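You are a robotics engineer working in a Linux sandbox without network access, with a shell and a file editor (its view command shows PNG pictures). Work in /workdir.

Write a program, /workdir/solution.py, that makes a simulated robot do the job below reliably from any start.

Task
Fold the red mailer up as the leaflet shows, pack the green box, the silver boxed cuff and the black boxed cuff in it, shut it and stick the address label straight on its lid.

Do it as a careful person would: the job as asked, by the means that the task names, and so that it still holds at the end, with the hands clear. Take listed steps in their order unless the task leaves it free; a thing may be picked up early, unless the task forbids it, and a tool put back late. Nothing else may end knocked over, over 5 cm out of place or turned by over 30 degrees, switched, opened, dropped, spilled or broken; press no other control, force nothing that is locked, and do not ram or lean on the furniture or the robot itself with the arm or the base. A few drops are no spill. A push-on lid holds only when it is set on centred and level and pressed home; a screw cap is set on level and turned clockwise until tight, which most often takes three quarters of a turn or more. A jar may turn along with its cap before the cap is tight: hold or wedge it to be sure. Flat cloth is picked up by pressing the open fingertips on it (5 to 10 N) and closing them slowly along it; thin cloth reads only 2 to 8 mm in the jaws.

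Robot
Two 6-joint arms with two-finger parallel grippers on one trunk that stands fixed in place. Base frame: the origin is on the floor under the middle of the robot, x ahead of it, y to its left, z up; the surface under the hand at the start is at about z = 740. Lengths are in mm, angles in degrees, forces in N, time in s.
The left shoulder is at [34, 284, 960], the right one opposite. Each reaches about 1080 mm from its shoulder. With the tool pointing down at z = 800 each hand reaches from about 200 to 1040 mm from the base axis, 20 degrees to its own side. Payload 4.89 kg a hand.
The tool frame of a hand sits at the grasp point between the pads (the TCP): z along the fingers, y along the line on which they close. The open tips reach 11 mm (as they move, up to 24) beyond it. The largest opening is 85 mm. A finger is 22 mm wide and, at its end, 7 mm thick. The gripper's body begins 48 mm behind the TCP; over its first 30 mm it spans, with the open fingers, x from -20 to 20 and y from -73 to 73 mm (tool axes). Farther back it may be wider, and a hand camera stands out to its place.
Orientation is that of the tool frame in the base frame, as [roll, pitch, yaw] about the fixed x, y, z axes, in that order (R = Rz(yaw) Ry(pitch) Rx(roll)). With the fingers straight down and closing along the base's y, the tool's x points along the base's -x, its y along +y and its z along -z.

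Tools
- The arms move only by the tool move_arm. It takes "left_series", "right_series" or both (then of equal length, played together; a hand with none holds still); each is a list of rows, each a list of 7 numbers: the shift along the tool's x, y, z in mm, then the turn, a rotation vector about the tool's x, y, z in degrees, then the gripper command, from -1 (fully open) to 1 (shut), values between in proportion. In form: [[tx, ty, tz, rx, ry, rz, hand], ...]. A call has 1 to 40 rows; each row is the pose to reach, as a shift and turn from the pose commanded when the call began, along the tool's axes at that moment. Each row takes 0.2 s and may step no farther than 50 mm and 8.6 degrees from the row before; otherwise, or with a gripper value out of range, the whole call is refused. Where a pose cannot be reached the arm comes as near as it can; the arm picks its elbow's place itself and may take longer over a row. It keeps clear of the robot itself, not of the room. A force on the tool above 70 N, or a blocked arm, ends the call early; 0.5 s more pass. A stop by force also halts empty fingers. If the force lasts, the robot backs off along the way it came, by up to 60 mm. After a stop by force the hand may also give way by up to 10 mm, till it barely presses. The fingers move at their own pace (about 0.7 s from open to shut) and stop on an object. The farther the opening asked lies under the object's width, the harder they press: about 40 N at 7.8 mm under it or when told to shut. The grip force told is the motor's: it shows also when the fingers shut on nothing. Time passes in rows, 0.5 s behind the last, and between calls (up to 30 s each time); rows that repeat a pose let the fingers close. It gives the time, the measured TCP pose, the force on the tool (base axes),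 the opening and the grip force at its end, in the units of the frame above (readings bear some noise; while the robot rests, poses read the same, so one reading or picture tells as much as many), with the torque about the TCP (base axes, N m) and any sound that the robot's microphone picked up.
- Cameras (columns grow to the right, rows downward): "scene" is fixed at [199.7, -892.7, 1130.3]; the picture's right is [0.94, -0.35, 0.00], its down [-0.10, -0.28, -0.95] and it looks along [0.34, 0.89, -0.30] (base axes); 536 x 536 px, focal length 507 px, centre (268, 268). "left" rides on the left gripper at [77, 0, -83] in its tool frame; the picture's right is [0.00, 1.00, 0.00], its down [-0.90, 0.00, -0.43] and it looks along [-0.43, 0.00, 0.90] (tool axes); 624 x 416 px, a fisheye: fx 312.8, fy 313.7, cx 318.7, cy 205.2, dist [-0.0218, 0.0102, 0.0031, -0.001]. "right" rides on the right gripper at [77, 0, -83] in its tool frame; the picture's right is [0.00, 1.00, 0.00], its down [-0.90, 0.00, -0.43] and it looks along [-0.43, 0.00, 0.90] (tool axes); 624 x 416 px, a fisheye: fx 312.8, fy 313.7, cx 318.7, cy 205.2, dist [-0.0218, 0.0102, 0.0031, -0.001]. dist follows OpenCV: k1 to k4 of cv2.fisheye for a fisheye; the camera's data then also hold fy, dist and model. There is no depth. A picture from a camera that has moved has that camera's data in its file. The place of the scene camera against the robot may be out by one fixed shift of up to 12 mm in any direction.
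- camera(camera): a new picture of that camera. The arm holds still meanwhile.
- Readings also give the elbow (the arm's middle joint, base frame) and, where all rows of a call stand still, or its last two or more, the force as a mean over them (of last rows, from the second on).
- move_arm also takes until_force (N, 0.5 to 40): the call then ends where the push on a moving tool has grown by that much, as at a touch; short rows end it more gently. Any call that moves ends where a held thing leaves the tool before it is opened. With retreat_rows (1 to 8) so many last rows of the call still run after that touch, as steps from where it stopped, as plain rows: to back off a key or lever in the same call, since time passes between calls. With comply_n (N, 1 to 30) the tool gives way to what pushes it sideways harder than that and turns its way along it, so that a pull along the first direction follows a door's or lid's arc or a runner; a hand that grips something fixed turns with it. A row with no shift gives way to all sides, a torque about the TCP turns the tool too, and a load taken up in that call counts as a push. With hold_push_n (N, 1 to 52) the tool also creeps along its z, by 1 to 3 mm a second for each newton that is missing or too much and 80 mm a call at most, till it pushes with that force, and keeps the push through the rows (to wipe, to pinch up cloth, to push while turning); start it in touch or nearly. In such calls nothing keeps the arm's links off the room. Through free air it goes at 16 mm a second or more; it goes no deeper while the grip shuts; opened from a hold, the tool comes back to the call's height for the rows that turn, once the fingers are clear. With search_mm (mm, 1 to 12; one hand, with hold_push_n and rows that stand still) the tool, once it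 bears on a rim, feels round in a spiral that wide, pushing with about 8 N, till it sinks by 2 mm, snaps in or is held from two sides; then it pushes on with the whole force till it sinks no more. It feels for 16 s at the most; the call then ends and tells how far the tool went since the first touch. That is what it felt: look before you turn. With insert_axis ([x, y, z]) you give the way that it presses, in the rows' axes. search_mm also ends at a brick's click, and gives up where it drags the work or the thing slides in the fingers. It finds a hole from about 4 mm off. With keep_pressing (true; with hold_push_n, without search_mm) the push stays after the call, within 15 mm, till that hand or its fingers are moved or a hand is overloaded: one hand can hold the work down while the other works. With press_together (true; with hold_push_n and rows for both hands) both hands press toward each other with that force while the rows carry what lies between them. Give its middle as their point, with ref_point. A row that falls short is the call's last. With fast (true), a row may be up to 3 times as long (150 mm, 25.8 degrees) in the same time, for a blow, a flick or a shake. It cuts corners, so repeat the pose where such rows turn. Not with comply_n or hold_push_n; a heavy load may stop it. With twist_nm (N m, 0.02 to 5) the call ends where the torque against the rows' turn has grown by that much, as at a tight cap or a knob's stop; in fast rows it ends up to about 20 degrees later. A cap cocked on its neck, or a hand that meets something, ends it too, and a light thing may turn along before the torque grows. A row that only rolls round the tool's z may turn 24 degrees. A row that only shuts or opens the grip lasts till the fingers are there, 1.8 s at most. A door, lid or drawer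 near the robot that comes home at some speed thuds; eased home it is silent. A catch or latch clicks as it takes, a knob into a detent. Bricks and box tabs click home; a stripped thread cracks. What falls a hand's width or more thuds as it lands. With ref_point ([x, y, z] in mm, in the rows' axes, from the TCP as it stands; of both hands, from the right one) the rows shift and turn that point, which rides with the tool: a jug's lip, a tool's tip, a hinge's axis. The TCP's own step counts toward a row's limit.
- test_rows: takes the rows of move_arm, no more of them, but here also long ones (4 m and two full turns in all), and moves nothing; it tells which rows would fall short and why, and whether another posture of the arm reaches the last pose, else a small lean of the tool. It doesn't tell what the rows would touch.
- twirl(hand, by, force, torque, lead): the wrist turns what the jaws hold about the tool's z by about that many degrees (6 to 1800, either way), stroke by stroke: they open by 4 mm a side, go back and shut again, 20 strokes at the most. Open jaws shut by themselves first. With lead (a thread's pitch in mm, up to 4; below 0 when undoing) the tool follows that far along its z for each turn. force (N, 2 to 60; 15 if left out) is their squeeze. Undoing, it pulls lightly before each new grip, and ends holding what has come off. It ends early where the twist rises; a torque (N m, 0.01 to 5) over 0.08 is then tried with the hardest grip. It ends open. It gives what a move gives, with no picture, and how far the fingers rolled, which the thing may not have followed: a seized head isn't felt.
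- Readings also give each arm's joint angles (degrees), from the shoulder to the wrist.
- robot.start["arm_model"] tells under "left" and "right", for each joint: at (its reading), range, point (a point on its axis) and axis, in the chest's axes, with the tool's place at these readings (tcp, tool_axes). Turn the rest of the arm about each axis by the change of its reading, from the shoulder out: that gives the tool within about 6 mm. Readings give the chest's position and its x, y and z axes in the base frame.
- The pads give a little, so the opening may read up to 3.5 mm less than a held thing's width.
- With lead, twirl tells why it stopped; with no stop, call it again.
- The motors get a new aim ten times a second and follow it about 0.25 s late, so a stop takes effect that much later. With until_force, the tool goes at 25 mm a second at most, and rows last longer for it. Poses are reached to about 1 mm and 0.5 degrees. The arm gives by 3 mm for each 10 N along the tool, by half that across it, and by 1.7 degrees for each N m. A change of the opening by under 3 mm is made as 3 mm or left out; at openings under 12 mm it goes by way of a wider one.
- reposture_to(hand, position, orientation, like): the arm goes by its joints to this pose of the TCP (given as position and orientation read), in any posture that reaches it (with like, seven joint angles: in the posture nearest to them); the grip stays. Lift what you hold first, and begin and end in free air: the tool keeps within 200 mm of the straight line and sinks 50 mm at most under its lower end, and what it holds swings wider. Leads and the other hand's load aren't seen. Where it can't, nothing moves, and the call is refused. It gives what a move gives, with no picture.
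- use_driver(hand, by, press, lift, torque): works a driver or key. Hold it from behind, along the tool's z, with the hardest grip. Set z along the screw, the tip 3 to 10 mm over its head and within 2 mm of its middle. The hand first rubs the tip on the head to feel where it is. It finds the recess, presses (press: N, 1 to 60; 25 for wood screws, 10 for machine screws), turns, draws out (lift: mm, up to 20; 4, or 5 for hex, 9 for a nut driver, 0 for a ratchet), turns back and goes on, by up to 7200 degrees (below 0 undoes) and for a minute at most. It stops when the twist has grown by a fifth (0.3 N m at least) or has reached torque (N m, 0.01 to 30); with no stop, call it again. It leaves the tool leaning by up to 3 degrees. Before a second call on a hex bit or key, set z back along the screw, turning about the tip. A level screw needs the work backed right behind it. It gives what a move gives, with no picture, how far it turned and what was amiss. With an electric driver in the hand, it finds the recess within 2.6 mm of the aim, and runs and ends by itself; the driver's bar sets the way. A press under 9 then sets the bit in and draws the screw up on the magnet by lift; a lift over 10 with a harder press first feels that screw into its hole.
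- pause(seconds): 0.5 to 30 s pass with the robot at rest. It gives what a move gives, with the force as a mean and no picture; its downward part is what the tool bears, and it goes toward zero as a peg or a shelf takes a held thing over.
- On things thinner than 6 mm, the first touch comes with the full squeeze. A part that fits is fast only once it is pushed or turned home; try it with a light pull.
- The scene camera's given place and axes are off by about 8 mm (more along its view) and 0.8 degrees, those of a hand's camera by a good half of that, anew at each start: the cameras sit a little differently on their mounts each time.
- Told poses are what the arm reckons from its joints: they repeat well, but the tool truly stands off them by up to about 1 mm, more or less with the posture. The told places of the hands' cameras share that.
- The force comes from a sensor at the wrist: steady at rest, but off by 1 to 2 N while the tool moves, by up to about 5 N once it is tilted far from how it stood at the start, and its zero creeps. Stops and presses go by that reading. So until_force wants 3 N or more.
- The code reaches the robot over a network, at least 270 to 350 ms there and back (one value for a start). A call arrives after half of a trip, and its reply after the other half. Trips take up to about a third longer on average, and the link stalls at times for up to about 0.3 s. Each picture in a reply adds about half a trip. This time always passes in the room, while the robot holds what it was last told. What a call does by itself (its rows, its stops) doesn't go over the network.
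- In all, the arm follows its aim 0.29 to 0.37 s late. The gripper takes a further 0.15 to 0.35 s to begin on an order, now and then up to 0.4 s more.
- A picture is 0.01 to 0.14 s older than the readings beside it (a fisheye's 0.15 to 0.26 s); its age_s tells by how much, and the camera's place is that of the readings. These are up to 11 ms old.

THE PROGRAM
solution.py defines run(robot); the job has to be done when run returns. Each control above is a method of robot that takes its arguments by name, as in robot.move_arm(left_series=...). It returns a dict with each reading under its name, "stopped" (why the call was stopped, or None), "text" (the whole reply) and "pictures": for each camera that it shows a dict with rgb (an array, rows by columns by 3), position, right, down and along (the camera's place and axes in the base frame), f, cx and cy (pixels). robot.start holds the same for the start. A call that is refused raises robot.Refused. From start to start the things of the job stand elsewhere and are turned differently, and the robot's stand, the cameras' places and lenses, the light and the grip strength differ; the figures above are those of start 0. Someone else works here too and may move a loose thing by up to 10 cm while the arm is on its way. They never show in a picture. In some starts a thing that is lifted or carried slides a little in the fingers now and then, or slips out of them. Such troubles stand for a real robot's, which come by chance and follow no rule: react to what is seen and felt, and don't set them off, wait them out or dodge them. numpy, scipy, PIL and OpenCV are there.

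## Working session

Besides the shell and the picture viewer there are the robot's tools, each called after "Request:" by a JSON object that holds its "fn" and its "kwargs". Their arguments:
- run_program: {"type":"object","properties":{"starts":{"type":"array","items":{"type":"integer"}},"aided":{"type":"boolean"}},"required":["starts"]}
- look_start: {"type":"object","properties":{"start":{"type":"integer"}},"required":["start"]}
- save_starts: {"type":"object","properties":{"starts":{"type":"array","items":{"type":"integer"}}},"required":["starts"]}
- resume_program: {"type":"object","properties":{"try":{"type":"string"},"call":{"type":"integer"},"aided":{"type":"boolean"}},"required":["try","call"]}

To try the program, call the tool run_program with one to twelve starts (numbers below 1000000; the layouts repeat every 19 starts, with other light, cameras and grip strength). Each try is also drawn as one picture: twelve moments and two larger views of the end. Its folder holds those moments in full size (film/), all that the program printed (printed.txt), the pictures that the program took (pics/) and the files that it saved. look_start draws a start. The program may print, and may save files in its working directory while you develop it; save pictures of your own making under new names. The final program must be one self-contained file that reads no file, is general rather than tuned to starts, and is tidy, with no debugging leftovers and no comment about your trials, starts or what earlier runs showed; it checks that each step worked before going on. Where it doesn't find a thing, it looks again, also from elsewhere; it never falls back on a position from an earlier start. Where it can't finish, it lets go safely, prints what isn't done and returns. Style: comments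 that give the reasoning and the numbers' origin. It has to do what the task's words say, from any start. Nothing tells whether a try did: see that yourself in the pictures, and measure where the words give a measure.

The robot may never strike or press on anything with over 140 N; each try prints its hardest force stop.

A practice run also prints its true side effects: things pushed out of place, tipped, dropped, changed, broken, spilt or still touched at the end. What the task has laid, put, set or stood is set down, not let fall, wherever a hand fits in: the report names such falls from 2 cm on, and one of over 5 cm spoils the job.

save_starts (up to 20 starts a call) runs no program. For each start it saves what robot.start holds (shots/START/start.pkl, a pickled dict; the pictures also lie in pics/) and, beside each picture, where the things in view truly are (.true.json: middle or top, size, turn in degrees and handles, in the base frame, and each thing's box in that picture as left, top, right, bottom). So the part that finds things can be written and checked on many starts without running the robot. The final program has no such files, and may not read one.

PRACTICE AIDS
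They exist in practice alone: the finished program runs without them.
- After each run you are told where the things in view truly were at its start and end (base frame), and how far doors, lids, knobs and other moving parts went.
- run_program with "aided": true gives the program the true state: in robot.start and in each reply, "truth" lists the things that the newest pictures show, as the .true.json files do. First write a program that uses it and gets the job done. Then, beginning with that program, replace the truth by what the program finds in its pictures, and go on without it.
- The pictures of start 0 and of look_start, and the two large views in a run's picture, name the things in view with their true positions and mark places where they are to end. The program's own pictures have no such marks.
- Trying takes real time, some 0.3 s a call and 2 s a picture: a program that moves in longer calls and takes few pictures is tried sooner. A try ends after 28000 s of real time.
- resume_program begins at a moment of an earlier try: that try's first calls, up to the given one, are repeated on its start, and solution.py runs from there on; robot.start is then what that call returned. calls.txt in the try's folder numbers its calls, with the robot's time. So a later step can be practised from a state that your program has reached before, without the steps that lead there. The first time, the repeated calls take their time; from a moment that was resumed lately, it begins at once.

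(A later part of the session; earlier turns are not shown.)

View /workdir/runs/123_start135/film.png

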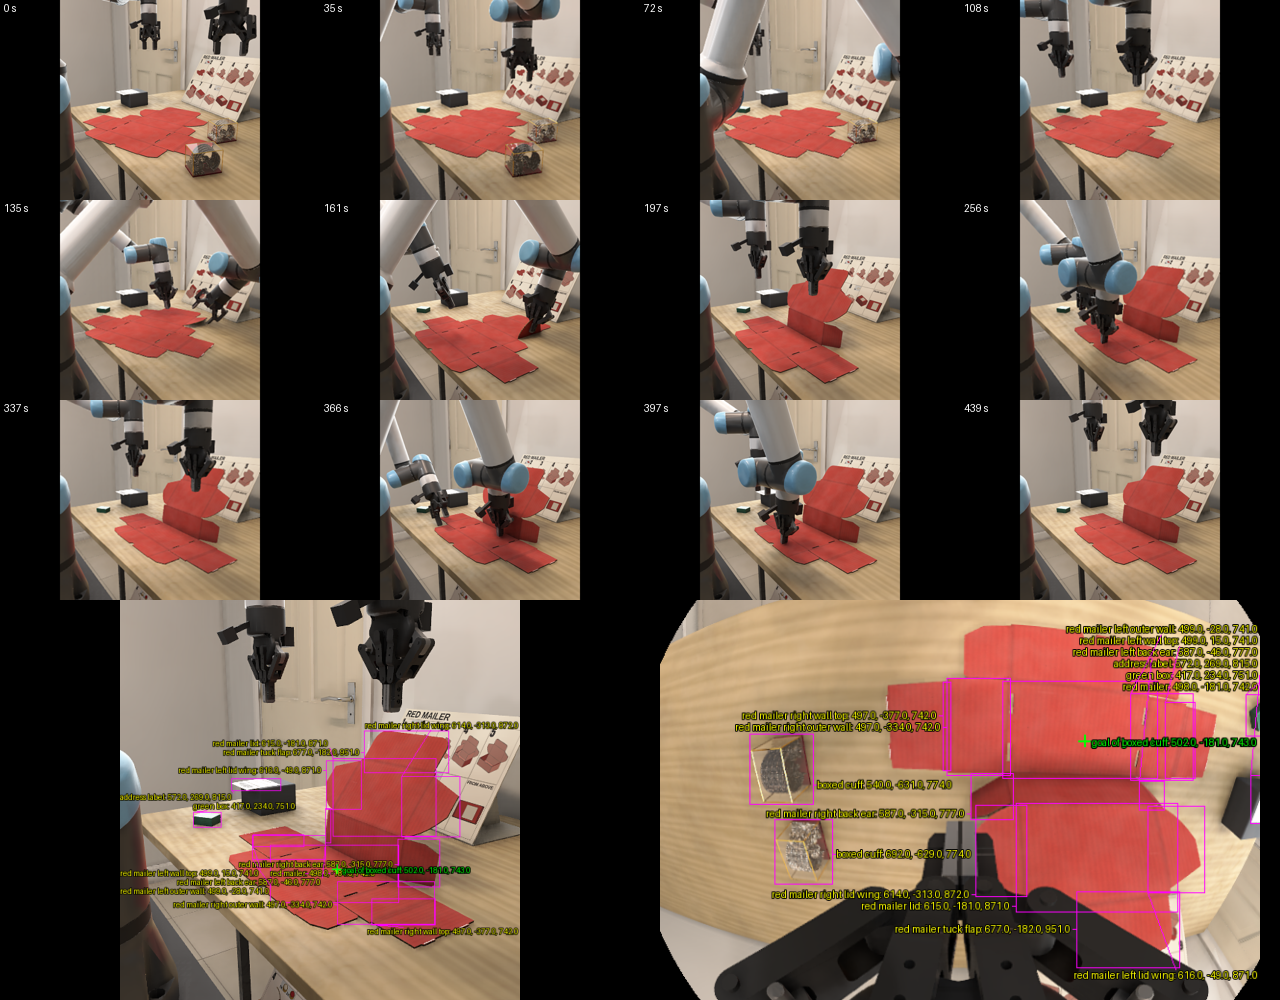

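```bash
cd /workdir && md5sum solution.py final_123.py && grep -n "def " src/p5.py && sed -n '/def lift_edge/,/def raise_back/p' src/p5.py
```

```text
f9710de9cc8cb77a4dfe55fb0c2460e6  solution.py
f9710de9cc8cb77a4dfe55fb0c2460e6  final_123.py
13:    def hover(self):
21:    def inspect(self, *creases):
30:    def make_sure(self, limits, step, *arguments):
49:    def hold(self, hand, x, y, R, force, height=120):
61:    def hold_floor(self, side):
69:    def slope(self):
73:    def on_lid(self, slope, along, y=0, inside=0):
77:    def on_tuck(self, hand, slope, fold, gap=0, out=0):
84:    def take_tuck(self, hand, back=0):
96:    def hold_lid(self, side, back=0):
102:    def release_lid(self, side):
110:    def slide(self, hand, x, y):
122:    def recentre(self, goal):
124:        def at(height, gap=40):
140:    def lift_edge(self, hand, crease, edge, inward, radius, arc=45):
150:        def at(distance, height, tilt=3.5, gap=78):
154:        def push(since):
177:    def raise_back(self):
183:        def wing(wall, lid, fold, gap=0, slant=35, out=0):
224:    def push_back(self):
226:        def at(x, height):
235:    def raise_front(self):
237:        def ear(wall, fold, gap=0, slant=40, out=0):
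245:        def push(wall, radius=62):
279:    def fold_ear(self, side, end):
283:        def at(fold, height=24, radius=47):
305:    def fold_ears(self, side):
313:    def straighten_walls(self):
315:        def front(x, height):
318:        def top(wall, lid, behind=11, up=-18):
334:    def fold_side(self, side):
338:        def upper(slope, radius):
343:        def astride(y, height, tilt, gap):
357:            def under(slope, radius, tilt=35, gap=78):
381:    def latch(self, side):
406:    def fold_tray(self):
    def lift_edge(self, hand, crease, edge, inward, radius, arc=45):
        """Get a finger under a flat panel: push its pad against the cut edge and swing up in an arc.

        Returns the function that puts that fingertip at (distance in from the edge, height, tilt).
        """
        upright = frame(-Z, inward)
        if upright[0, 0] > 0:
            upright = frame(-Z, -inward)
        outer = -np.sign(inward @ upright[:, 1]) / 2

        def at(distance, height, tilt=3.5, gap=78):
            R = rot(np.cross(Z, inward), -tilt) @ upright
            return self.tip(edge + inward * distance + Z * height, R, gap, (0, outer * gap))

        def push(since):
            return (since - self.force(hand)) @ self.axes @ inward

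        self.move(hand, at(-10, 120))
        # The pad's friction lifts the edge once it bears on it with 4 N or more.
        for preload in (4, 5.5, 7) if self.angles[crease] < 9 else ():
            self.move(hand, at(-10, 8))
            free = self.force(hand)
            self.move(hand, at(-10, -6), until_force=3)
            level = self.tip_point(hand, (0, outer * 78))[2] + 0.3
            self.move(hand, at(-7, level + 0.8), at(-4, level))
            distance, clear = -4, self.force(hand)
            while push(clear) < preload and distance < 12:
                distance += 1
                self.move(hand, at(distance, level))
            self.move(hand, *[at(distance + radius - (radius - 1.5 * share) * c, level + (radius - 1.5 * share) * s)
                              for share in (1 / 3, 2 / 3, 1) for c, s in [cos_sin(arc * share)]])
            if push(free) > 2:
                break
            self.move(hand, at(-10, 60))
        self.move(hand, at(-8, 0.6 * radius, 12), at(-10, 20, 30), at(-4, 7, 40))
        return at

    def raise_back(self):
```

```bash
cd /workdir && sed -n 150,200p runs/123_start135/calls.txt; cat runs/123_start135/printed.txt; cat dev/build.py; cat src/dbg.py
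```

```text
150 220.9 s move_arm
151 222.1 s move_arm
152 222.3 s camera
153 222.8 s camera
154 223.2 s camera
155 225.3 s move_arm
156 227.0 s move_arm
157 229.1 s move_arm
158 229.4 s camera
159 229.8 s camera
160 230.3 s camera
161 231.9 s move_arm
162 233.4 s move_arm
163 235.1 s move_arm
164 236.4 s move_arm
165 237.5 s move_arm
166 238.7 s move_arm
167 239.8 s move_arm
168 240.9 s move_arm
169 242.0 s move_arm
170 243.2 s move_arm
171 244.3 s move_arm
172 245.4 s move_arm
173 246.5 s move_arm
174 247.6 s move_arm
175 248.8 s move_arm
176 249.9 s move_arm
177 251.0 s move_arm
178 252.1 s move_arm
179 253.2 s move_arm
180 254.3 s move_arm
181 255.9 s move_arm
182 257.2 s move_arm
183 258.5 s move_arm
184 260.1 s move_arm
185 261.4 s move_arm
186 262.5 s move_arm
187 263.7 s move_arm
188 264.8 s move_arm
189 265.9 s move_arm
190 267.0 s move_arm
191 268.2 s move_arm
192 269.4 s move_arm
193 270.5 s move_arm
194 271.6 s move_arm
195 272.7 s move_arm
196 273.9 s move_arm
197 275.0 s move_arm
198 276.1 s move_arm
199 277.2 s move_arm
200 278.3 s move_arm
raise_front: the left hand missed the card
raise_front: creases out of place: {'front': 0}
raise_front: the left hand missed the card
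raise_front: creases out of place: {'front': 0}
raise_front: the left hand missed the card
raise_front: creases out of place: {'front': 0}
Stopped: raise_front does not succeed. Not done: fold the mailer, pack it, shut it, stick the label on.
"""build.py final | dbg | resume RUN TAG[#k] CODE"""
import sys,glob,json,re,os
os.chdir('/workdir')
t='\n'.join(open(f'src/{n}.py').read().strip('\n')+'\n\n' for n in 'p1 p2 p2b p3 p4 p5 p6 p7'.split()).rstrip('\n')+'\n'
m=sys.argv[1]
if m!='final': t+=open('src/dbg.py').read()
if m=='resume':
    d=glob.glob(f'runs/{sys.argv[2]}*')[0]; tag,_,k=sys.argv[3].partition('#')
    S=[s for s in map(json.loads,open(d+'/state.jsonl')) if s['tag'].startswith(tag)]; s=S[int(k or 0)]
    import pickle; am=json.loads(json.dumps(pickle.load(open('shots/0/start.pkl','rb'))['arm_model'],default=lambda o:o.tolist()))
    t=t.replace('RESUME = None',f'RESUME = {(s,sys.argv[4],am)!r}')
    c=[l for l in open(d+'/calls.txt') if f" {s['time']:.1f} s" in l]
    print(d,s['tag'],s['time'],s['n']); print(''.join(c))
open('solution.py','w').write(t); compile(t,'solution.py','exec')
print(len(t.splitlines()),'lines')


# ============================================================ development only
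import json, traceback, time as _time, inspect as _inspect
np.set_printoptions(precision=1, suppress=True, linewidth=200)
def note(*a):
    with open('log.txt', 'a') as f: print(*a, file=f)

class Proxy:
    def __init__(s, r): s.r = r; s.start = r.start; s.Refused = r.Refused; s.last = r.start; s.T = {}; s.n = 0
    def where(s):
        names = [f.function for f in _inspect.stack(0)[2:]]
        return '/'.join(n for n in names[::-1] if n not in ('_run_module_as_main', '_run_code', 'run', '<module>', 'wrapped', 'move', 'play', 'make_sure', '<listcomp>', '<genexpr>', 'view', 'main', '_run'))[-70:]
    def move_arm(s, **kw):
        r = s.last = s.r.move_arm(**kw); s.n += 1
        opts = {k: v for k, v in kw.items() if not k.endswith('series') and k != 'insert_axis'}
        for h in ('left', 'right'):
            if h + '_series' in kw:
                note(f"  t={r['time_s']:.1f} {s.where()} {h[0]} n={len(kw[h+'_series'])} p={vec(*r[h+'_position'])} F={vec(*r[h+'_force'])} gap={r[h+'_finger_gap']:.1f} {opts or ''} {(r['stopped'] or '')[:60]} {'CLICK' if 'click' in r['text'] else ''} {'THUD' if 'thud' in r['text'] else ''}")
        return r
    def test_rows(s, **kw):
        r = s.r.test_rows(**kw); s.n += 1
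        if 'every row is in reach' not in r['text']: note('   test', s.where(), r['text'][:160].replace('\n', ' '))
        return r
    def camera(s, camera):
        r = s.r.camera(camera=camera); T = r.get('truth', []); s.n += 1
        for t in T: s.T[t['name'].replace('red mailer ', '') + (str(t['centre']) if 'cuff' in t['name'] else '')] = t
        with open('truth.jsonl', 'a') as f:
            print(json.dumps(dict(tag=s.where(), cam=camera, truth=T, **{k: v for k, v in s.last.items() if k.startswith(('left_', 'right_', 'time'))})), file=f)
        return r

def _ab(n): return ''.join(w[0] for w in n.split())

def dump(job, tag):
    st = dict(tag=tag, time=job.reply['time_s'], n=job.robot.n, place=None if job.place is None else list(map(float, job.place)), angles={k: float(v) for k, v in job.angles.items()},
              mounts={k: v.tolist() for k, v in job.mounts.items()}, gains={k: v.tolist() for k, v in job.gains.items()},
              things=[(t.name, None if t.place is None else list(map(float, t.place)), float(t.shine)) for t in [job.green] + job.cuffs])
    with open('state.jsonl', 'a') as f: print(json.dumps(st), file=f)

def restore(job, st):
    job.place = None if st['place'] is None else vec(*st['place']); job.angles.update(st['angles'])
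    for k, v in st['mounts'].items(): job.mounts[k][:] = v
    job.gains = {k: np.array(v, np.float32) for k, v in st['gains'].items()}
    for t, (n, p, sh) in zip([job.green] + job.cuffs, st['things']): t.name, t.place, t.shine = n, None if p is None else vec(*p), sh

def _wrap(cls, name, before=None, after=None):
    f = getattr(cls, name)
    def wrapped(self, *a, **k):
        if before: before(self, name, a)
        try: r = f(self, *a, **k)
        except Trouble as e:
            note(f'!! {name}{a if name != "make_sure" else ""}: {e}')
            raise
        if after: after(self, name, a, r)
        return r
    wrapped.__name__ = name
    setattr(cls, name, wrapped)

def _step(job, name, a):
    tag = name + ' ' + ' '.join(getattr(x, 'name', str(x)) for x in a if not callable(x))
    note(f"== {tag} t={job.reply['time_s']:.1f} call={job.robot.n}"); dump(job, tag)

def _looked(job, name, a, r):
    T = dict(job.robot.T); m = T.get('red mailer'); job.robot.T.clear()
    err = m and job.place - vec(*m['centre'][:2], m['yaw'] + 90)
    note(f"LOOK t={job.reply['time_s']:.1f} place={job.place} err={err} tilt={m and m['tilt']} agree={job._agree:.2f} seen:", ' '.join(f"{_ab(c)}={job.angles[c]:.0f}" for c in a), '| true:',
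         ' '.join(f"{_ab(n)}={t['now']:.0f}" for n, t in sorted(T.items()) if 'now' in t and abs(t['now']) > .5))

def _found(job, name, a, r):
    t = a[0]; best = None
    for n, k in job.robot.T.items():
        if 'cuff' in n or 'green' in n:
            c = k.get('centre') or k.get('top'); d = t.place[:2] - c[:2]
            if best is None or np.linalg.norm(d) < np.linalg.norm(best[1]): best = n, d, (t.place[2] - k.get('yaw', 0) + 90) % 180 - 90
    note(f"FIND t={job.reply['time_s']:.1f} {t.name} {t.place} shine={t.shine:.2f} ->", best and f'{best[0][:10]} err={best[1]} {best[2]:.1f}'); job.robot.T.clear()

def _label(job, name, a, r):
    k = [t for n, t in job.robot.T.items() if 'label' in n and 'feeder' not in n]
    note(f"LABEL t={job.reply['time_s']:.1f} {name} {r} true", [(t['name'], t.get('centre') or t.get('top'), t.get('yaw')) for t in k])

_agreement = Eyes.agreement
def _ag(state, views):
    Eyes._agree = _agreement(state, views)
    return Eyes._agree
Eyes.agreement = staticmethod(_ag); Eyes._agree = 0
for _n in ('survey',): _wrap(Eyes, _n, _step, _looked)
_wrap(Eyes, 'look', None, _looked); _wrap(Eyes, 'find', None, _found); _wrap(Eyes, 'find_label', None, _label); _wrap(Labeller, 'label_on_lid', None, _label)
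for _c, _ns in ((Folder, 'fold_tray raise_back push_back raise_front fold_ears straighten_walls fold_side latch'), (Packer, 'clear_table pack put_in bring'),
                (Shutter, 'shut fold_wing fold_tuck shut_lid'), (Labeller, 'label peel lay_label press_label')):
    for _n in _ns.split(): _wrap(_c, _n, _step)
def show(job, tag='', cams=('scene',), only=None):
    job.robot.T.clear()
    for c in cams: job.robot.camera(c)
    T = job.robot.T; m = T.get('red mailer')
    print(tag, job.reply['time_s'], '|', m and (m['centre'], m['yaw'] + 90, m['tilt']), ' '.join(f"{_ab(n)}={t['now']:.0f}" for n, t in sorted(T.items()) if 'now' in t and abs(t['now']) > .5 and (not only or _ab(n) in only)),
          '| F', job.force('left'), job.force('right'), f"gap {job.gap('left'):.1f} {job.gap('right'):.1f}")
_run = run
RESUME = None
def run(robot):
    p = Proxy(robot)
    try:
        if RESUME:
            p.start = {'arm_model': RESUME[2], **p.start}; job = Labeller(p); restore(job, RESUME[0]); globals()['job'] = job; exec(RESUME[1], globals())
        else: _run(p)
    except Exception:
        print(traceback.format_exc()[-1500:])
    print('end', p.last['time_s'], 'calls', p.n)
```

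```bash
cd /workdir && python dev/build.py dbg
```

```text
1879 lines
```

Request:
{"fn": "run_program", "kwargs": {"starts": [135,129], "aided": true}}

```text
start 135: the program ran to its end; ended at 1119 s after 646 calls; force stops 0; side effects: none; picture: runs/124_start135/film.png
truly, at the start (base frame, mm): red mailer middle [436.0, -102.0, 741.0], turned -70.0 degrees; green box middle [417.0, 234.0, 751.0], turned 124.0 degrees; red mailer inside top [440.0, -100.0, 743.0], turned -70.0 degrees; boxed cuff middle [640.0, -328.0, 774.0], turned 163.0 degrees; boxed cuff middle [443.0, -432.0, 774.0], turned 160.0 degrees; address label middle [572.0, 269.0, 815.0], turned -91.0 degrees; label feeder middle [605.0, 269.0, 777.0], turned -91.0 degrees; red mailer left lid wing middle [589.0, 95.0, 741.0], turned to 0.0 degrees (shut 90.0, open 0.0); red mailer right inner wall middle [518.0, -325.0, 741.0], turned to 0.0 degrees (shut 90.0, open 0.0); red mailer right wall top middle [504.0, -286.0, 741.0], turned to 0.0 degrees (shut 90.0, open 0.0); red mailer left back ear middle [486.0, 66.0, 741.0], turned to 0.0 degrees (shut 90.0, open 0.0); red mailer lid middle [634.0, -29.0, 741.0], turned to -0.0 degrees (shut 90.0, open 0.0); red mailer tuck flap middle [728.0, 5.0, 741.0], turned to -0.0 degrees (shut 90.0, open 0.0); red mailer right outer wall middle [489.0, -245.0, 741.0], turned to -0.0 degrees (shut 90.0, open 0.0); red mailer right back ear middle [583.0, -197.0, 741.0], turned to 0.0 degrees (shut 90.0, open 0.0); red mailer back wall middle [536.0, -65.0, 741.0], turned to -0.0 degrees (shut 90.0, open 0.0)
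truly, at the end (base frame, mm): red mailer middle [506.0, -78.0, 741.0], turned -88.0 degrees; address label middle [506.0, -101.0, 820.0], turned -89.0 degrees; red mailer right wall top middle [509.0, -188.0, 820.0], turned to 93.8 degrees (shut 90.0, open 0.0); red mailer lid middle [507.0, -78.0, 818.0], turned to 91.5 degrees (shut 90.0, open 0.0); red mailer right lid wing middle [510.0, -180.0, 788.0], turned to 89.3 degrees (shut 90.0, open 0.0); red mailer right inner wall middle [509.0, -184.0, 781.0], turned to 85.6 degrees (shut 90.0, open 0.0); red mailer right outer wall middle [509.0, -191.0, 781.0], turned to 89.7 degrees (shut 90.0, open 0.0); red mailer back wall middle [572.0, -76.0, 781.0], turned to 90.6 degrees (shut 90.0, open 0.0); red mailer tuck flap middle [442.0, -79.0, 780.0], turned to 88.2 degrees (shut 90.0, open 0.0); red mailer front wall middle [439.0, -79.0, 781.0], turned to 89.4 degrees (shut 90.0, open 0.0); red mailer left wall top middle [503.0, 33.0, 820.0], turned to 93.4 degrees (shut 90.0, open 0.0); red mailer left lid wing middle [505.0, 25.0, 788.0], turned to 89.3 degrees (shut 90.0, open 0.0); red mailer left inner wall middle [503.0, 29.0, 781.0], turned to 86.1 degrees (shut 90.0, open 0.0); red mailer left outer wall middle [503.0, 36.0, 781.0], turned to 89.7 degrees (shut 90.0, open 0.0); label feeder middle [605.0, 269.0, 777.0], turned -91.0 degrees; mailer leaflet middle [935.0, -54.0, 873.0], turned -96.0 degrees
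truly, parts that move: red mailer left lid wing turns from 90 (shut) to 0 (open) degrees: 0 at the start, 0 to 166.8 on the way, 89.3 at the end; red mailer right inner wall turns from 90 (shut) to 0 (open) degrees: 0 at the start, 0 to 110.8 on the way, 85.6 at the end; red mailer right wall top turns from 90 (shut) to 0 (open) degrees: 0 at the start, 0 to 94.5 on the way, 93.8 at the end; red mailer left back ear turns from 90 (shut) to 0 (open) degrees: 0 at the start, -78.8 to 161.8 on the way, 89.6 at the end; red mailer lid turns from 90 (shut) to 0 (open) degrees: -0 at the start, -60.4 to 91.5 on the way, 91.5 at the end; red mailer tuck flap turns from 90 (shut) to 0 (open) degrees: -0 at the start, -0 to 112.3 on the way, 88.2 at the end; red mailer right outer wall turns from 90 (shut) to 0 (open) degrees: -0 at the start, -0 to 90.3 on the way, 89.7 at the end; red mailer right back ear turns from 90 (shut) to 0 (open) degrees: 0 at the start, -78.8 to 159.4 on the way, 89.6 at the end
The mailer is folded, packed, shut and labelled.
end 1118.4 calls 646

start 129: the program ran to its end; ended at 1127 s after 630 calls; force stops 0; side effects: none; picture: runs/124_start129/film.png
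truly, at the start (base frame, mm): red mailer middle [425.0, 14.0, 741.0], turned -80.0 degrees; green box middle [415.0, 380.0, 751.0], turned -72.0 degrees; red mailer inside top [429.0, 15.0, 743.0], turned -80.0 degrees; boxed cuff middle [689.0, -419.0, 774.0], turned 96.0 degrees; boxed cuff middle [712.0, -228.0, 774.0], turned -119.0 degrees; address label middle [648.0, 276.0, 815.0], turned -69.0 degrees; label feeder middle [679.0, 288.0, 777.0], turned -69.0 degrees; red mailer left lid wing middle [609.0, 181.0, 741.0], turned to 0.0 degrees (shut 90.0, open 0.0); red mailer left back ear middle [503.0, 171.0, 741.0], turned to 0.0 degrees (shut 90.0, open 0.0); red mailer lid middle [632.0, 52.0, 741.0], turned to -0.0 degrees (shut 90.0, open 0.0); red mailer tuck flap middle [732.0, 70.0, 741.0], turned to -0.0 degrees (shut 90.0, open 0.0); red mailer back wall middle [530.0, 33.0, 741.0], turned to -0.0 degrees (shut 90.0, open 0.0); red mailer right inner wall middle [468.0, -220.0, 741.0], turned to 0.0 degrees (shut 90.0, open 0.0); red mailer left outer wall middle [398.0, 164.0, 741.0], turned to -0.0 degrees (shut 90.0, open 0.0); red mailer left wall top middle [390.0, 207.0, 741.0], turned to 0.0 degrees (shut 90.0, open 0.0); red mailer left inner wall middle [383.0, 248.0, 741.0], turned to 0.0 degrees (shut 90.0, open 0.0)
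truly, at the end (base frame, mm): address label middle [508.0, -104.0, 820.0], turned -89.0 degrees; red mailer right wall top middle [510.0, -189.0, 820.0], turned to 94.1 degrees (shut 90.0, open 0.0); red mailer lid middle [509.0, -79.0, 818.0], turned to 91.5 degrees (shut 90.0, open 0.0); red mailer right lid wing middle [512.0, -182.0, 788.0], turned to 89.3 degrees (shut 90.0, open 0.0); red mailer right inner wall middle [510.0, -186.0, 781.0], turned to 85.4 degrees (shut 90.0, open 0.0); red mailer right outer wall middle [510.0, -193.0, 781.0], turned to 89.7 degrees (shut 90.0, open 0.0); red mailer back wall middle [574.0, -78.0, 781.0], turned to 90.6 degrees (shut 90.0, open 0.0); red mailer tuck flap middle [445.0, -80.0, 780.0], turned to 88.2 degrees (shut 90.0, open 0.0); red mailer front wall middle [441.0, -81.0, 781.0], turned to 89.4 degrees (shut 90.0, open 0.0); red mailer left wall top middle [506.0, 31.0, 820.0], turned to 92.9 degrees (shut 90.0, open 0.0); red mailer left lid wing middle [508.0, 22.0, 788.0], turned to 91.2 degrees (shut 90.0, open 0.0); red mailer left inner wall middle [506.0, 27.0, 781.0], turned to 86.6 degrees (shut 90.0, open 0.0); red mailer left outer wall middle [506.0, 34.0, 781.0], turned to 89.7 degrees (shut 90.0, open 0.0); label feeder middle [679.0, 288.0, 777.0], turned -69.0 degrees
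truly, parts that move: red mailer left lid wing turns from 90 (shut) to 0 (open) degrees: 0 at the start, 0 to 169.4 on the way, 91.2 at the end; red mailer left back ear turns from 90 (shut) to 0 (open) degrees: 0 at the start, -78 to 162.9 on the way, 89.6 at the end; red mailer lid turns from 90 (shut) to 0 (open) degrees: -0 at the start, -59.5 to 91.5 on the way, 91.5 at the end; red mailer tuck flap turns from 90 (shut) to 0 (open) degrees: -0 at the start, -0 to 115.8 on the way, 88.2 at the end; red mailer back wall turns from 90 (shut) to 0 (open) degrees: -0 at the start, -0 to 161.6 on the way, 90.6 at the end; red mailer right inner wall turns from 90 (shut) to 0 (open) degrees: 0 at the start, 0 to 110.7 on the way, 85.4 at the end; red mailer left outer wall turns from 90 (shut) to 0 (open) degrees: -0 at the start, -0 to 90.3 on the way, 89.7 at the end; red mailer left wall top turns from 90 (shut) to 0 (open) degrees: 0 at the start, 0 to 99.1 on the way, 92.9 at the end
The mailer is folded, packed, shut and labelled.
end 1126.8 calls 630
```

```bash
cd /workdir && grep -n "raise_front" runs/124_start135/log.txt | head -50; grep -n "LOOK" runs/124_start135/log.txt | head -8; sed -n '/def raise_front/,/def fold_ear(/p' src/p5.py; sed -n 1,68p src/p5.py
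```

```text
115:== raise_front  t=217.6 call=149
116:  t=222.1 fold_tray/raise_front l n=9 p=[399.9 -36.1 903.9] F=[-0.2  0.2  0.1] gap=78.9    
117:  t=222.1 fold_tray/raise_front r n=9 p=[ 394.6 -210.3  893.8] F=[ 0.3 -0.5  0.6] gap=0.0    
118:  t=223.2 fold_tray/raise_front/hold r n=1 p=[ 395.1 -200.1  883.7] F=[-0.1 -0.2  1. ] gap=0.0    
120:  t=226.4 fold_tray/raise_front/hold r n=3 p=[ 395.8 -199.2  779.3] F=[0.3 0.8 0.5] gap=0.0    
121:  t=228.1 fold_tray/raise_front/hold r n=1 p=[ 395.2 -199.3  767. ] F=[-0.2  0.2  2.8] gap=0.0 {'until_force': 5} stopped in row 1 (right hand): the force on the tool changed  
122:  t=230.3 fold_tray/raise_front/hold/press r n=6 p=[ 395.3 -199.2  766.4] F=[-4.  -0.5 19.5] gap=0.0 {'hold_push_n': 20, 'keep_pressing': True}   
124:  t=233.1 fold_tray/raise_front/lift_edge l n=1 p=[399.7 -34.  876. ] F=[-0.6 -0.1  0.8] gap=78.9    
125:  t=234.6 fold_tray/raise_front/lift_edge l n=3 p=[398.7 -33.6 763.8] F=[-0.4 -0.1  1.4] gap=78.9    
126:  t=236.2 fold_tray/raise_front/lift_edge l n=1 p=[398.6 -33.7 755.6] F=[-0.4 -0.4  1.7] gap=78.9 {'until_force': 3} stopped in row 1 (left hand): the force on the tool changed   
127:  t=237.5 fold_tray/raise_front/lift_edge l n=2 p=[399.7 -39.3 756. ] F=[-0.7  0.1 -0.2] gap=78.9    
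128:  t=238.6 fold_tray/raise_front/lift_edge l n=1 p=[400.2 -40.5 756. ] F=[-0.6  0.3  0.4] gap=78.9    
129:  t=239.7 fold_tray/raise_front/lift_edge l n=1 p=[399.2 -41.3 756.3] F=[-0.6  0.2  0.6] gap=78.9    
130:  t=240.8 fold_tray/raise_front/lift_edge l n=1 p=[399.9 -41.7 756.3] F=[-0.7  0.2  0.2] gap=78.9    
131:  t=242.0 fold_tray/raise_front/lift_edge l n=1 p=[400.2 -42.9 755.9] F=[-0.6  1.4  1.4] gap=78.9    
132:  t=243.1 fold_tray/raise_front/lift_edge l n=1 p=[400.1 -43.2 755.8] F=[-0.6  3.6  0.5] gap=79.2    
133:  t=244.2 fold_tray/raise_front/lift_edge l n=1 p=[399.9 -43.5 755.5] F=[0.9 6.  0.5] gap=79.5    
134:  t=245.8 fold_tray/raise_front/lift_edge l n=3 p=[400.  -61.8 798.2] F=[-0.6  6.2  3.7] gap=80.1    
135:  t=248.2 fold_tray/raise_front/lift_edge l n=7 p=[399.7 -22.2 782.7] F=[-0.7 -0.2  1.1] gap=78.9    
136:  t=249.6 fold_tray/raise_front/rise r n=2 p=[ 395.6 -199.2  799.8] F=[-0.3  0.1  0.2] gap=0.0    
137:  t=251.3 fold_tray/raise_front/hold r n=4 p=[ 533.7 -222.7  823.5] F=[-0.1  0.  -0.4] gap=0.0    
138:  t=252.6 fold_tray/raise_front/hold r n=2 p=[ 532.8 -223.3  779.8] F=[0.1 0.4 0.8] gap=0.0    
139:  t=254.3 fold_tray/raise_front/hold r n=1 p=[ 532.2 -222.4  768.3] F=[ 0.2 -0.4  1.6] gap=0.0 {'until_force': 5} stopped in row 1 (right hand): the force on the tool changed  
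140:  t=256.4 fold_tray/raise_front/hold/press r n=6 p=[ 532.2 -222.7  767.4] F=[-8.9 -0.1 34.1] gap=0.0 {'hold_push_n': 35, 'keep_pressing': True}   
142:  t=261.1 fold_tray/raise_front l n=11 p=[381.7 -58.6 780.3] F=[1.6 0.7 0. ] gap=15.6    
143:  t=263.1 fold_tray/raise_front/pinch l n=2 p=[381.1 -59.7 780.9] F=[ 0.8 -3.1  1.5] gap=2.7    
144:  t=270.2 fold_tray/raise_front l n=31 p=[410.9 -26.  789.6] F=[ 1.8 -1.5  4.4] gap=3.3    
145:  t=274.0 fold_tray/raise_front l n=4 p=[389.1  26.9 828.7] F=[ 0.2 -0.4  0.2] gap=50.4    
146:  t=281.6 fold_tray/raise_front l n=33 p=[ 391.  -115.7  812.5] F=[-0.6 -1.7 -1.2] gap=0.0    
147:  t=283.7 fold_tray/raise_front/press r n=6 p=[ 533.3 -222.5  767.5] F=[-2.5  1.3 20.6] gap=0.0 {'hold_push_n': 20, 'keep_pressing': True}   
148:  t=292.6 fold_tray/raise_front l n=40 p=[ 453.9 -111.8  806.9] F=[-1.  -1.   3.8] gap=0.0    
149:  t=294.8 fold_tray/raise_front/press r n=6 p=[ 533.5 -222.6  767.4] F=[-5.4  1.  35.7] gap=0.0 {'hold_push_n': 35, 'keep_pressing': True}   
150:  t=299.7 fold_tray/raise_front l n=20 p=[ 473.9 -109.4  786.3] F=[-4.2 -0.2 12.1] gap=0.0    
151:  t=302.2 fold_tray/raise_front/press l n=8 p=[ 475.6 -109.4  781.4] F=[-7.7  2.6 34.7] gap=0.0 {'hold_push_n': 35}   
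152:  t=304.8 fold_tray/raise_front l n=8 p=[ 370.7 -113.8  854.5] F=[ 0.8 -0.9  0.1] gap=0.0    
10:LOOK t=19.1 place=[ 435.1 -100.9   20.3] err=[-0.9  1.1  0.3] tilt=0 agree=0.83 seen:  | true: 
57:LOOK t=108.7 place=[ 434.9 -100.3   20.3] err=[-1.1  1.7  0.3] tilt=0 agree=0.85 seen:  | true: 
62:LOOK t=114.3 place=[ 435.7 -101.    20.4] err=[-0.3  1.   0.4] tilt=0 agree=0.91 seen:  | true: 
66:LOOK t=121.5 place=[ 435.7 -101.1   20.4] err=[-0.3  0.9  0.4] tilt=0 agree=0.85 seen:  | true: 
80:LOOK t=144.4 place=[435.1 -99.7  20.2] err=[-0.9  2.3  0.2] tilt=0 agree=0.70 seen:  | true: rlw=18
85:LOOK t=154.6 place=[434.8 -99.6  20.5] err=[-1.2  1.4  0.5] tilt=0 agree=0.82 seen:  | true: rlw=80
87:LOOK t=159.2 place=[ 420.4 -174.8    0. ] err=[-0.6  2.2  0. ] tilt=0 agree=0.86 seen:  | true: rlw=79
89:LOOK t=163.2 place=[ 420.1 -174.9    0.1] err=[-0.9  2.1  0.1] tilt=0 agree=0.79 seen:  | true: rlw=79
    def raise_front(self):
        """Raise the front wall by its left ear, then push it over from outside."""
        def ear(wall, fold, gap=0, slant=40, out=0):
            (cw, sw), (cf, sf) = cos_sin(wall), cos_sin(fold)
            up_wall, normal = vec(-cw, 0, sw), vec(sw, 0, cw)
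            outward = Y * cf + normal * sf
            z = -(np.array([outward, up_wall]).T @ cos_sin(slant))
            point = vec(-HALF_DEPTH, 110, 1.5) + 52 * up_wall + 39 * outward - out * z
            return self.origin + self.axes @ point, self.axes @ frame(z, Y * sf - normal * cf), gap

        def push(wall, radius=62):
            c, s = cos_sin(wall)
            R = lean(-np.interp(wall, (100, 170), (42, 25)), np.interp(wall, (90, 150), (0, 15)), -90)
            return self.tip((-HALF_DEPTH - radius * c - 1.5 * s, 60, 1.5 + radius * s - 1.5 * c), R, 0, (0, 7))

        if self.angles['front'] > 85:
            return
        if self.angles['front'] < 28:
            self.play({'left': [self.tip((-100, 140, 150), DOWN, 78)],
                       'right': [self.tip((-20, -230, 190), DOWN), self.tip((-105, -30, 130), lean(0, -10))]})
            self.hold('right', -105, -20, lean(0, -10), 20)
            at = self.lift_edge('left', 'left front ear', vec(-100, 170, 0), -Y, 60)
            self.angles['left front ear'] = 15
            self.rise('right', 60)
            self.hold('right', 36, -45, lean(-8, -6), 35, 60)
            self.move('left', at(14, 7, 40), at(24, 10, 30), ear(0, 75, 78, 15, -2), ear(0, 78, 50), ear(0, 80, 16))
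            self.pinch('left')
            self.move('left', *[ear(*k) for k in (
                (15, 78), (30, 72), (45, 62), (60, 50), (75, 35), (88, 20), (98, 6), (98, 6),
                (88, -8), (80, -22), (80, -22), (68, -5))])
            self.move('left', ear(68, -5, 50), STAY, ear(68, -5, 50, out=70))
        else:
            self.hold('right', 36, -45, lean(-8, -6), 35)
        self.move('left', self.tip((-150, 200, 130), lean(-20, 20)), self.tip((-180, 120, 100), lean(-35, 10, -70)),
                  push(25, 120), push(25, 70), *map(push, (38, 50, 60, 65, 70)))
        # A loaded fingertip has to slide slowly, or it catches. A light hold does until the ears
        # meet the side flaps and have to be pressed flat.
        for force, first, last in ((20, 71.5, 131), (35, 131.5, 161)):
            self.press('right', force, keep_pressing=True)
            self.move('left', *map(push, np.arange(first, last, 1.5)))
        self.press('left', 35, self.axes @ vec(0.1, 0, -1), 8)
        self.move('left', *[push(wall, 64) for wall in (155, 140, 125, 110, 95, 80)], push(70, 110))
        self.angles.update({'front': 92, 'left front ear': -41, 'right front ear': -41})

    def fold_ear(self, side, end):
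# ----------------------------------------------------------------------------------------- folding

# Where the mailer is folded: both arms reach all round it, clear of the leaflet and the feeder.
FOLDING_PLACE = vec(500, -170)
# Where it is shut: the left arm can lay the label there while the right one stands over the lid.
LABELLING_PLACE = vec(520, -70)


class Folder(Eyes):
    """A crease springs back to about 0.6 of the farthest fold, less 8 degrees. So each panel that
    has to stay upright is folded to about 165 degrees before it is let go."""

    def hover(self):
        """Bring both hands to where their cameras see the mailer from either side."""
        for hand in HAND.values():
            self.rise(hand, 200)
        # Across first and then down, since a hand may be above the raised lid.
        self.play({hand: [self.tip((-20, side * 175, z), DOWN) for z in (max(200, self.tip_point(hand)[2]), 200)]
                   for side, hand in HAND.items()})

    def inspect(self, *creases):
        self.hover()
        try:
            self.look(*creases)
        except Trouble:
            self.play({hand: [self.tip((-60, side * 230, OVER_LID), DOWN, 85)] for side, hand in HAND.items()})
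            self.look(*dict.fromkeys(('front', 'back', 'lid') + creases))
            self.hover()

    def make_sure(self, limits, step, *arguments):
        """Repeat a step, which skips what is done already, until its creases stand within limits."""
        for _ in range(3):
            try:
                step(*arguments)
                finished = True
            except (Trouble, self.robot.Refused) as trouble:
                print(f'{step.__name__}: {trouble}')
                finished = False
                self.withdraw()
            self.inspect(*limits)
            wrong = {crease: round(self.angles[crease]) for crease, (low, high) in limits.items()
                     if not low <= self.angles[crease] <= high}
            if finished and not wrong:
                return
            if wrong:
                print(f'{step.__name__}: creases out of place: {wrong}')
        raise Trouble(f'{step.__name__} does not succeed')

    def hold(self, hand, x, y, R, force, height=120):
        """Pin the mailer to the table with shut fingers, which go on pressing until they are moved."""
        self.move(hand, self.tip((x, y, height), R))
        if height > WALL:
            self.check_unmoved()
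        corner = 11 * abs(R[2, 0]) + 7 * abs(R[2, 1])
        self.move(hand, self.tip((x, y, 14 + corner), R))
        if not self.move(hand, self.tip((x, y, -6), R), until_force=5):
            raise Trouble('no table is felt under the mailer')
        self.press(hand, force, keep_pressing=True)
        self.check_unmoved()

    def hold_floor(self, side):
        """Pin the floor with the far hand, to work on this side."""
        R = lean(0, -8 * side, 90 * side)
        self.recentre(FOLDING_PLACE)
        self.play({HAND[side]: [self.tip((-20, side * 230, 150), DOWN)],
                   HAND[-side]: [self.tip((-5, -side * 75, 130), R)]})
        self.hold(HAND[-side], 0, -side * 55, R, 30)
```

```bash
cd /workdir && cat src/p3.py; sed -n '/def fold_tray/,$p' src/p5.py
```

```text
# -------------------------------------------------------------------------------------------- arms

# A waypoint is (TCP position, orientation, opening); None leaves that part as it is.
STAY = (None, None, None)


def jaws(gap):
    return None, None, gap


class Arms:
    """Turns waypoints in the base frame into the robot's rows, and keeps track of what was asked."""

    def __init__(self, robot):
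        self.robot, self.reply = robot, robot.start
        self.aim = {hand: (*self.felt_aim(hand), min(self.gap(hand), 85)) for hand in HAND.values()}
        self.carrying = None
        self.clicks = 0

    def pose(self, hand):
        turn = Rotation.from_euler('xyz', self.reply[f'{hand}_orientation'], degrees=True)
        return vec(*self.reply[f'{hand}_position']), turn.as_matrix()

    def force(self, hand):
        return vec(*self.reply[f'{hand}_force'])

    def gap(self, hand):
        return self.reply[f'{hand}_finger_gap']

    def pressing(self, hand):
        return f'{hand}_still pressing with' in self.reply

    def arm_points(self, hand):
        """Points along the arm from the elbow to the flange, reckoned from the joint readings."""
        model, joints = self.robot.start['arm_model'][hand], []
        R, offset = np.transpose(self.reply['chest axes']), vec(*self.reply['chest position'])
        for now, at, point, axis in zip(self.reply[f'{hand}_joint angles'], model['at'], model['point'], model['axis']):
            joints.append(R @ point + offset)
            turn = rot(axis, now - at) if any(axis) else np.eye(3)
            R, offset = R @ turn, offset + R @ (point - turn @ point)
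        # The last two axes cross 100 mm behind the flange.
        chain = [*joints[3:6], joints[6] - 100 * self.pose(hand)[1][:, 2], joints[6]]
        return np.vstack([np.linspace(a, b, 2 + int(np.linalg.norm(b - a) / 50)) for a, b in zip(chain, chain[1:])])

    def felt_aim(self, hand):
        """The commanded pose as reckoned from the readings: the arm gives like a spring."""
        (position, R), force = self.pose(hand), self.force(hand)
        if np.linalg.norm(force) > 4:
            position = position - R @ (vec(0.15, 0.15, 0.35) * (R.T @ force))
        return position, R

    def rows(self, hand, waypoints):
        origin, axes, _ = self.aim[hand]
        return [[*((position - origin) @ axes).tolist(),
                 *Rotation.from_matrix(axes.T @ R).as_rotvec(degrees=True).tolist(),
                 float(np.clip(1 - 2 * gap / 85, -1, 1))] for position, R, gap in waypoints]

    def subdivide(self, ways, step, turn):
        """Cut the hands' ways, leg by leg in time with each other, into steps that fit one row."""
        now, steps = {hand: self.aim[hand] for hand in ways}, {hand: [] for hand in ways}
        for leg in range(max(map(len, ways.values()))):
            goal = {hand: [old if new is None else new for old, new in zip(now[hand], way[min(leg, len(way) - 1)])]
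                    for hand, way in ways.items()}
            count = 1
            for hand in ways:
                arc = [blend(now[hand][1], goal[hand][1], k / 8) for k in range(9)]
                count = max(count, np.linalg.norm(goal[hand][0] - now[hand][0]) / step,
                            sum(map(angle_between, arc, arc[1:])) / turn)
            count = int(np.ceil(count - 1e-6))
            for hand in ways:
                (p0, R0, g0), (p1, R1, g1) = now[hand], goal[hand]
                steps[hand] += [(p0 + (p1 - p0) * f, blend(R0, R1, f), g0 + (g1 - g0) * f)
                                for f in np.arange(1, count + 1) / count]
            now = goal
        return steps

    def play(self, ways, step=40, turn=8, **options):
        """Move one hand or both along their waypoints. True if the touch asked for ended it."""
        steps = self.subdivide(ways, step, turn)
        while any(steps.values()):
            self.reply = self.robot.move_arm(
                **{f'{hand}_series': self.rows(hand, way[:40]) for hand, way in steps.items()}, **options)
            stop = self.reply['stopped'] or ''
            self.clicks += 'click' in self.reply['text']
            goals = {hand: way[:40][-1] for hand, way in steps.items()}
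            for hand, (position, R, gap) in goals.items():
                felt = self.felt_aim(hand)
                # Where the arm falls short with nothing in its way, the robot counts from where it got to.
                astray = np.linalg.norm(self.force(hand)) < 4 and (
                    np.linalg.norm(felt[0] - position) > 2 or angle_between(felt[1], R) > 2.5)
                self.aim[hand] = (*felt, gap) if stop or astray or 'hold_push_n' in options else goals[hand]
            for hand in filter(self.pressing, HAND.values()):
                self.aim[hand] = (*self.felt_aim(hand), self.aim[hand][2])
            if 'left the tool' in stop:
                if self.carrying:
                    raise Slip(f'the {self.carrying[1]} slipped out')
                # Card that springs off a finger is reported in the same way, and does no harm.
                done = int(re.search(r'row (\d+)', stop)[1]) - 1
                return self.play({hand: way[done:] for hand, way in steps.items()}, step, turn, **options)
            if 'as much as was asked' in stop:
                return True
            if stop:
                raise Trouble(stop)
            for hand, (position, R, _) in goals.items():
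                felt = self.felt_aim(hand)
                short = np.linalg.norm(felt[0] - position) > 14 or angle_between(felt[1], R) > 10
                if short and 'hold_push_n' not in options:
                    self.aim[hand] = (*felt, self.aim[hand][2])
                    raise Trouble(f'the {hand} hand cannot reach its goal')
            steps = {hand: way[40:] for hand, way in steps.items()}
        return False

    def move(self, hand, *waypoints, **options):
        return self.play({hand: waypoints}, **options)

    def rise(self, hand, height):
        position = self.aim[hand][0]
        if position[2] < TABLE + height - 1:
            self.move(hand, (vec(*position[:2], TABLE + height), None, None))

    def press(self, hand, force, direction=-Z, rows=6, **options):
        """Creep along a direction of the base frame until the push has this force."""
        axis = self.aim[hand][1].T @ unit(direction)
        self.move(hand, *[STAY] * rows, hold_push_n=force, insert_axis=axis.tolist(), **options)

    def reaches(self, hand, *waypoints):
        return 'every row is in reach' in self.robot.test_rows(
            **{f'{hand}_series': self.rows(hand, waypoints)})['text']

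    def pinch(self, hand):
        """Shut the jaws on card. One 3 mm layer reads as 1 mm or more, and no card as less."""
        self.move(hand, jaws(0), STAY)
        if not 1 < self.gap(hand) < 6:
            raise Trouble(f'the {hand} hand missed the card')

    def withdraw(self):
        """Put down and let go whatever is held, and draw both hands up out of the work."""
        if self.carrying:
            hand, self.carrying = self.carrying[0], None
            self.move(hand, (vec(*self.aim[hand][0][:2], TABLE), None, None), until_force=4)
        # A hand that pins the mailer goes last.
        for hand in sorted(HAND.values(), key=self.pressing):
            position, R = self.pose(hand)
            if self.gap(hand) > 0.15:
                self.move(hand, (position, R, min(85, self.gap(hand) + 20)), STAY)
            # Where the arm cannot draw back along its fingers, it can still rise.
            with suppress(Trouble):
                self.move(hand, (position - 60 * R[:, 2], R, None), step=15)
            try:
                self.rise(hand, OVER_LID)
            except Trouble:
                # At full stretch it gets up only by coming nearer and standing the hand upright.
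                x, y, _ = self.aim[hand][0]
                self.move(hand, (vec(x - 60, y, TABLE + OVER_LID), DOWN, None), step=15)


    def fold_tray(self):
        self.inspect()
        self.make_sure({'back': (70, 100), 'lid': (-45, 5), 'right wing': (-15, 40)}, self.raise_back)
        self.make_sure({}, self.push_back)
        self.make_sure({'front': (85, 100)}, self.raise_front)
        for side, hand in HAND.items():
            self.make_sure({'front': (65, 100), 'back': (55, 100), 'lid': (-45, 5), f'{hand} back ear': (75, 105),
                            f'{hand} front ear': (75, 105)}, self.fold_ears, side)
        self.make_sure({'front': (86, 97), 'back': (79, 97), 'lid': (-35, 5)}, self.straighten_walls)
        for side in (-1, 1):
            self.make_sure({f'{HAND[side]} outer': (84, 96), 'back': (70, 100), 'lid': (-35, 10)}, self.fold_side, side)
```

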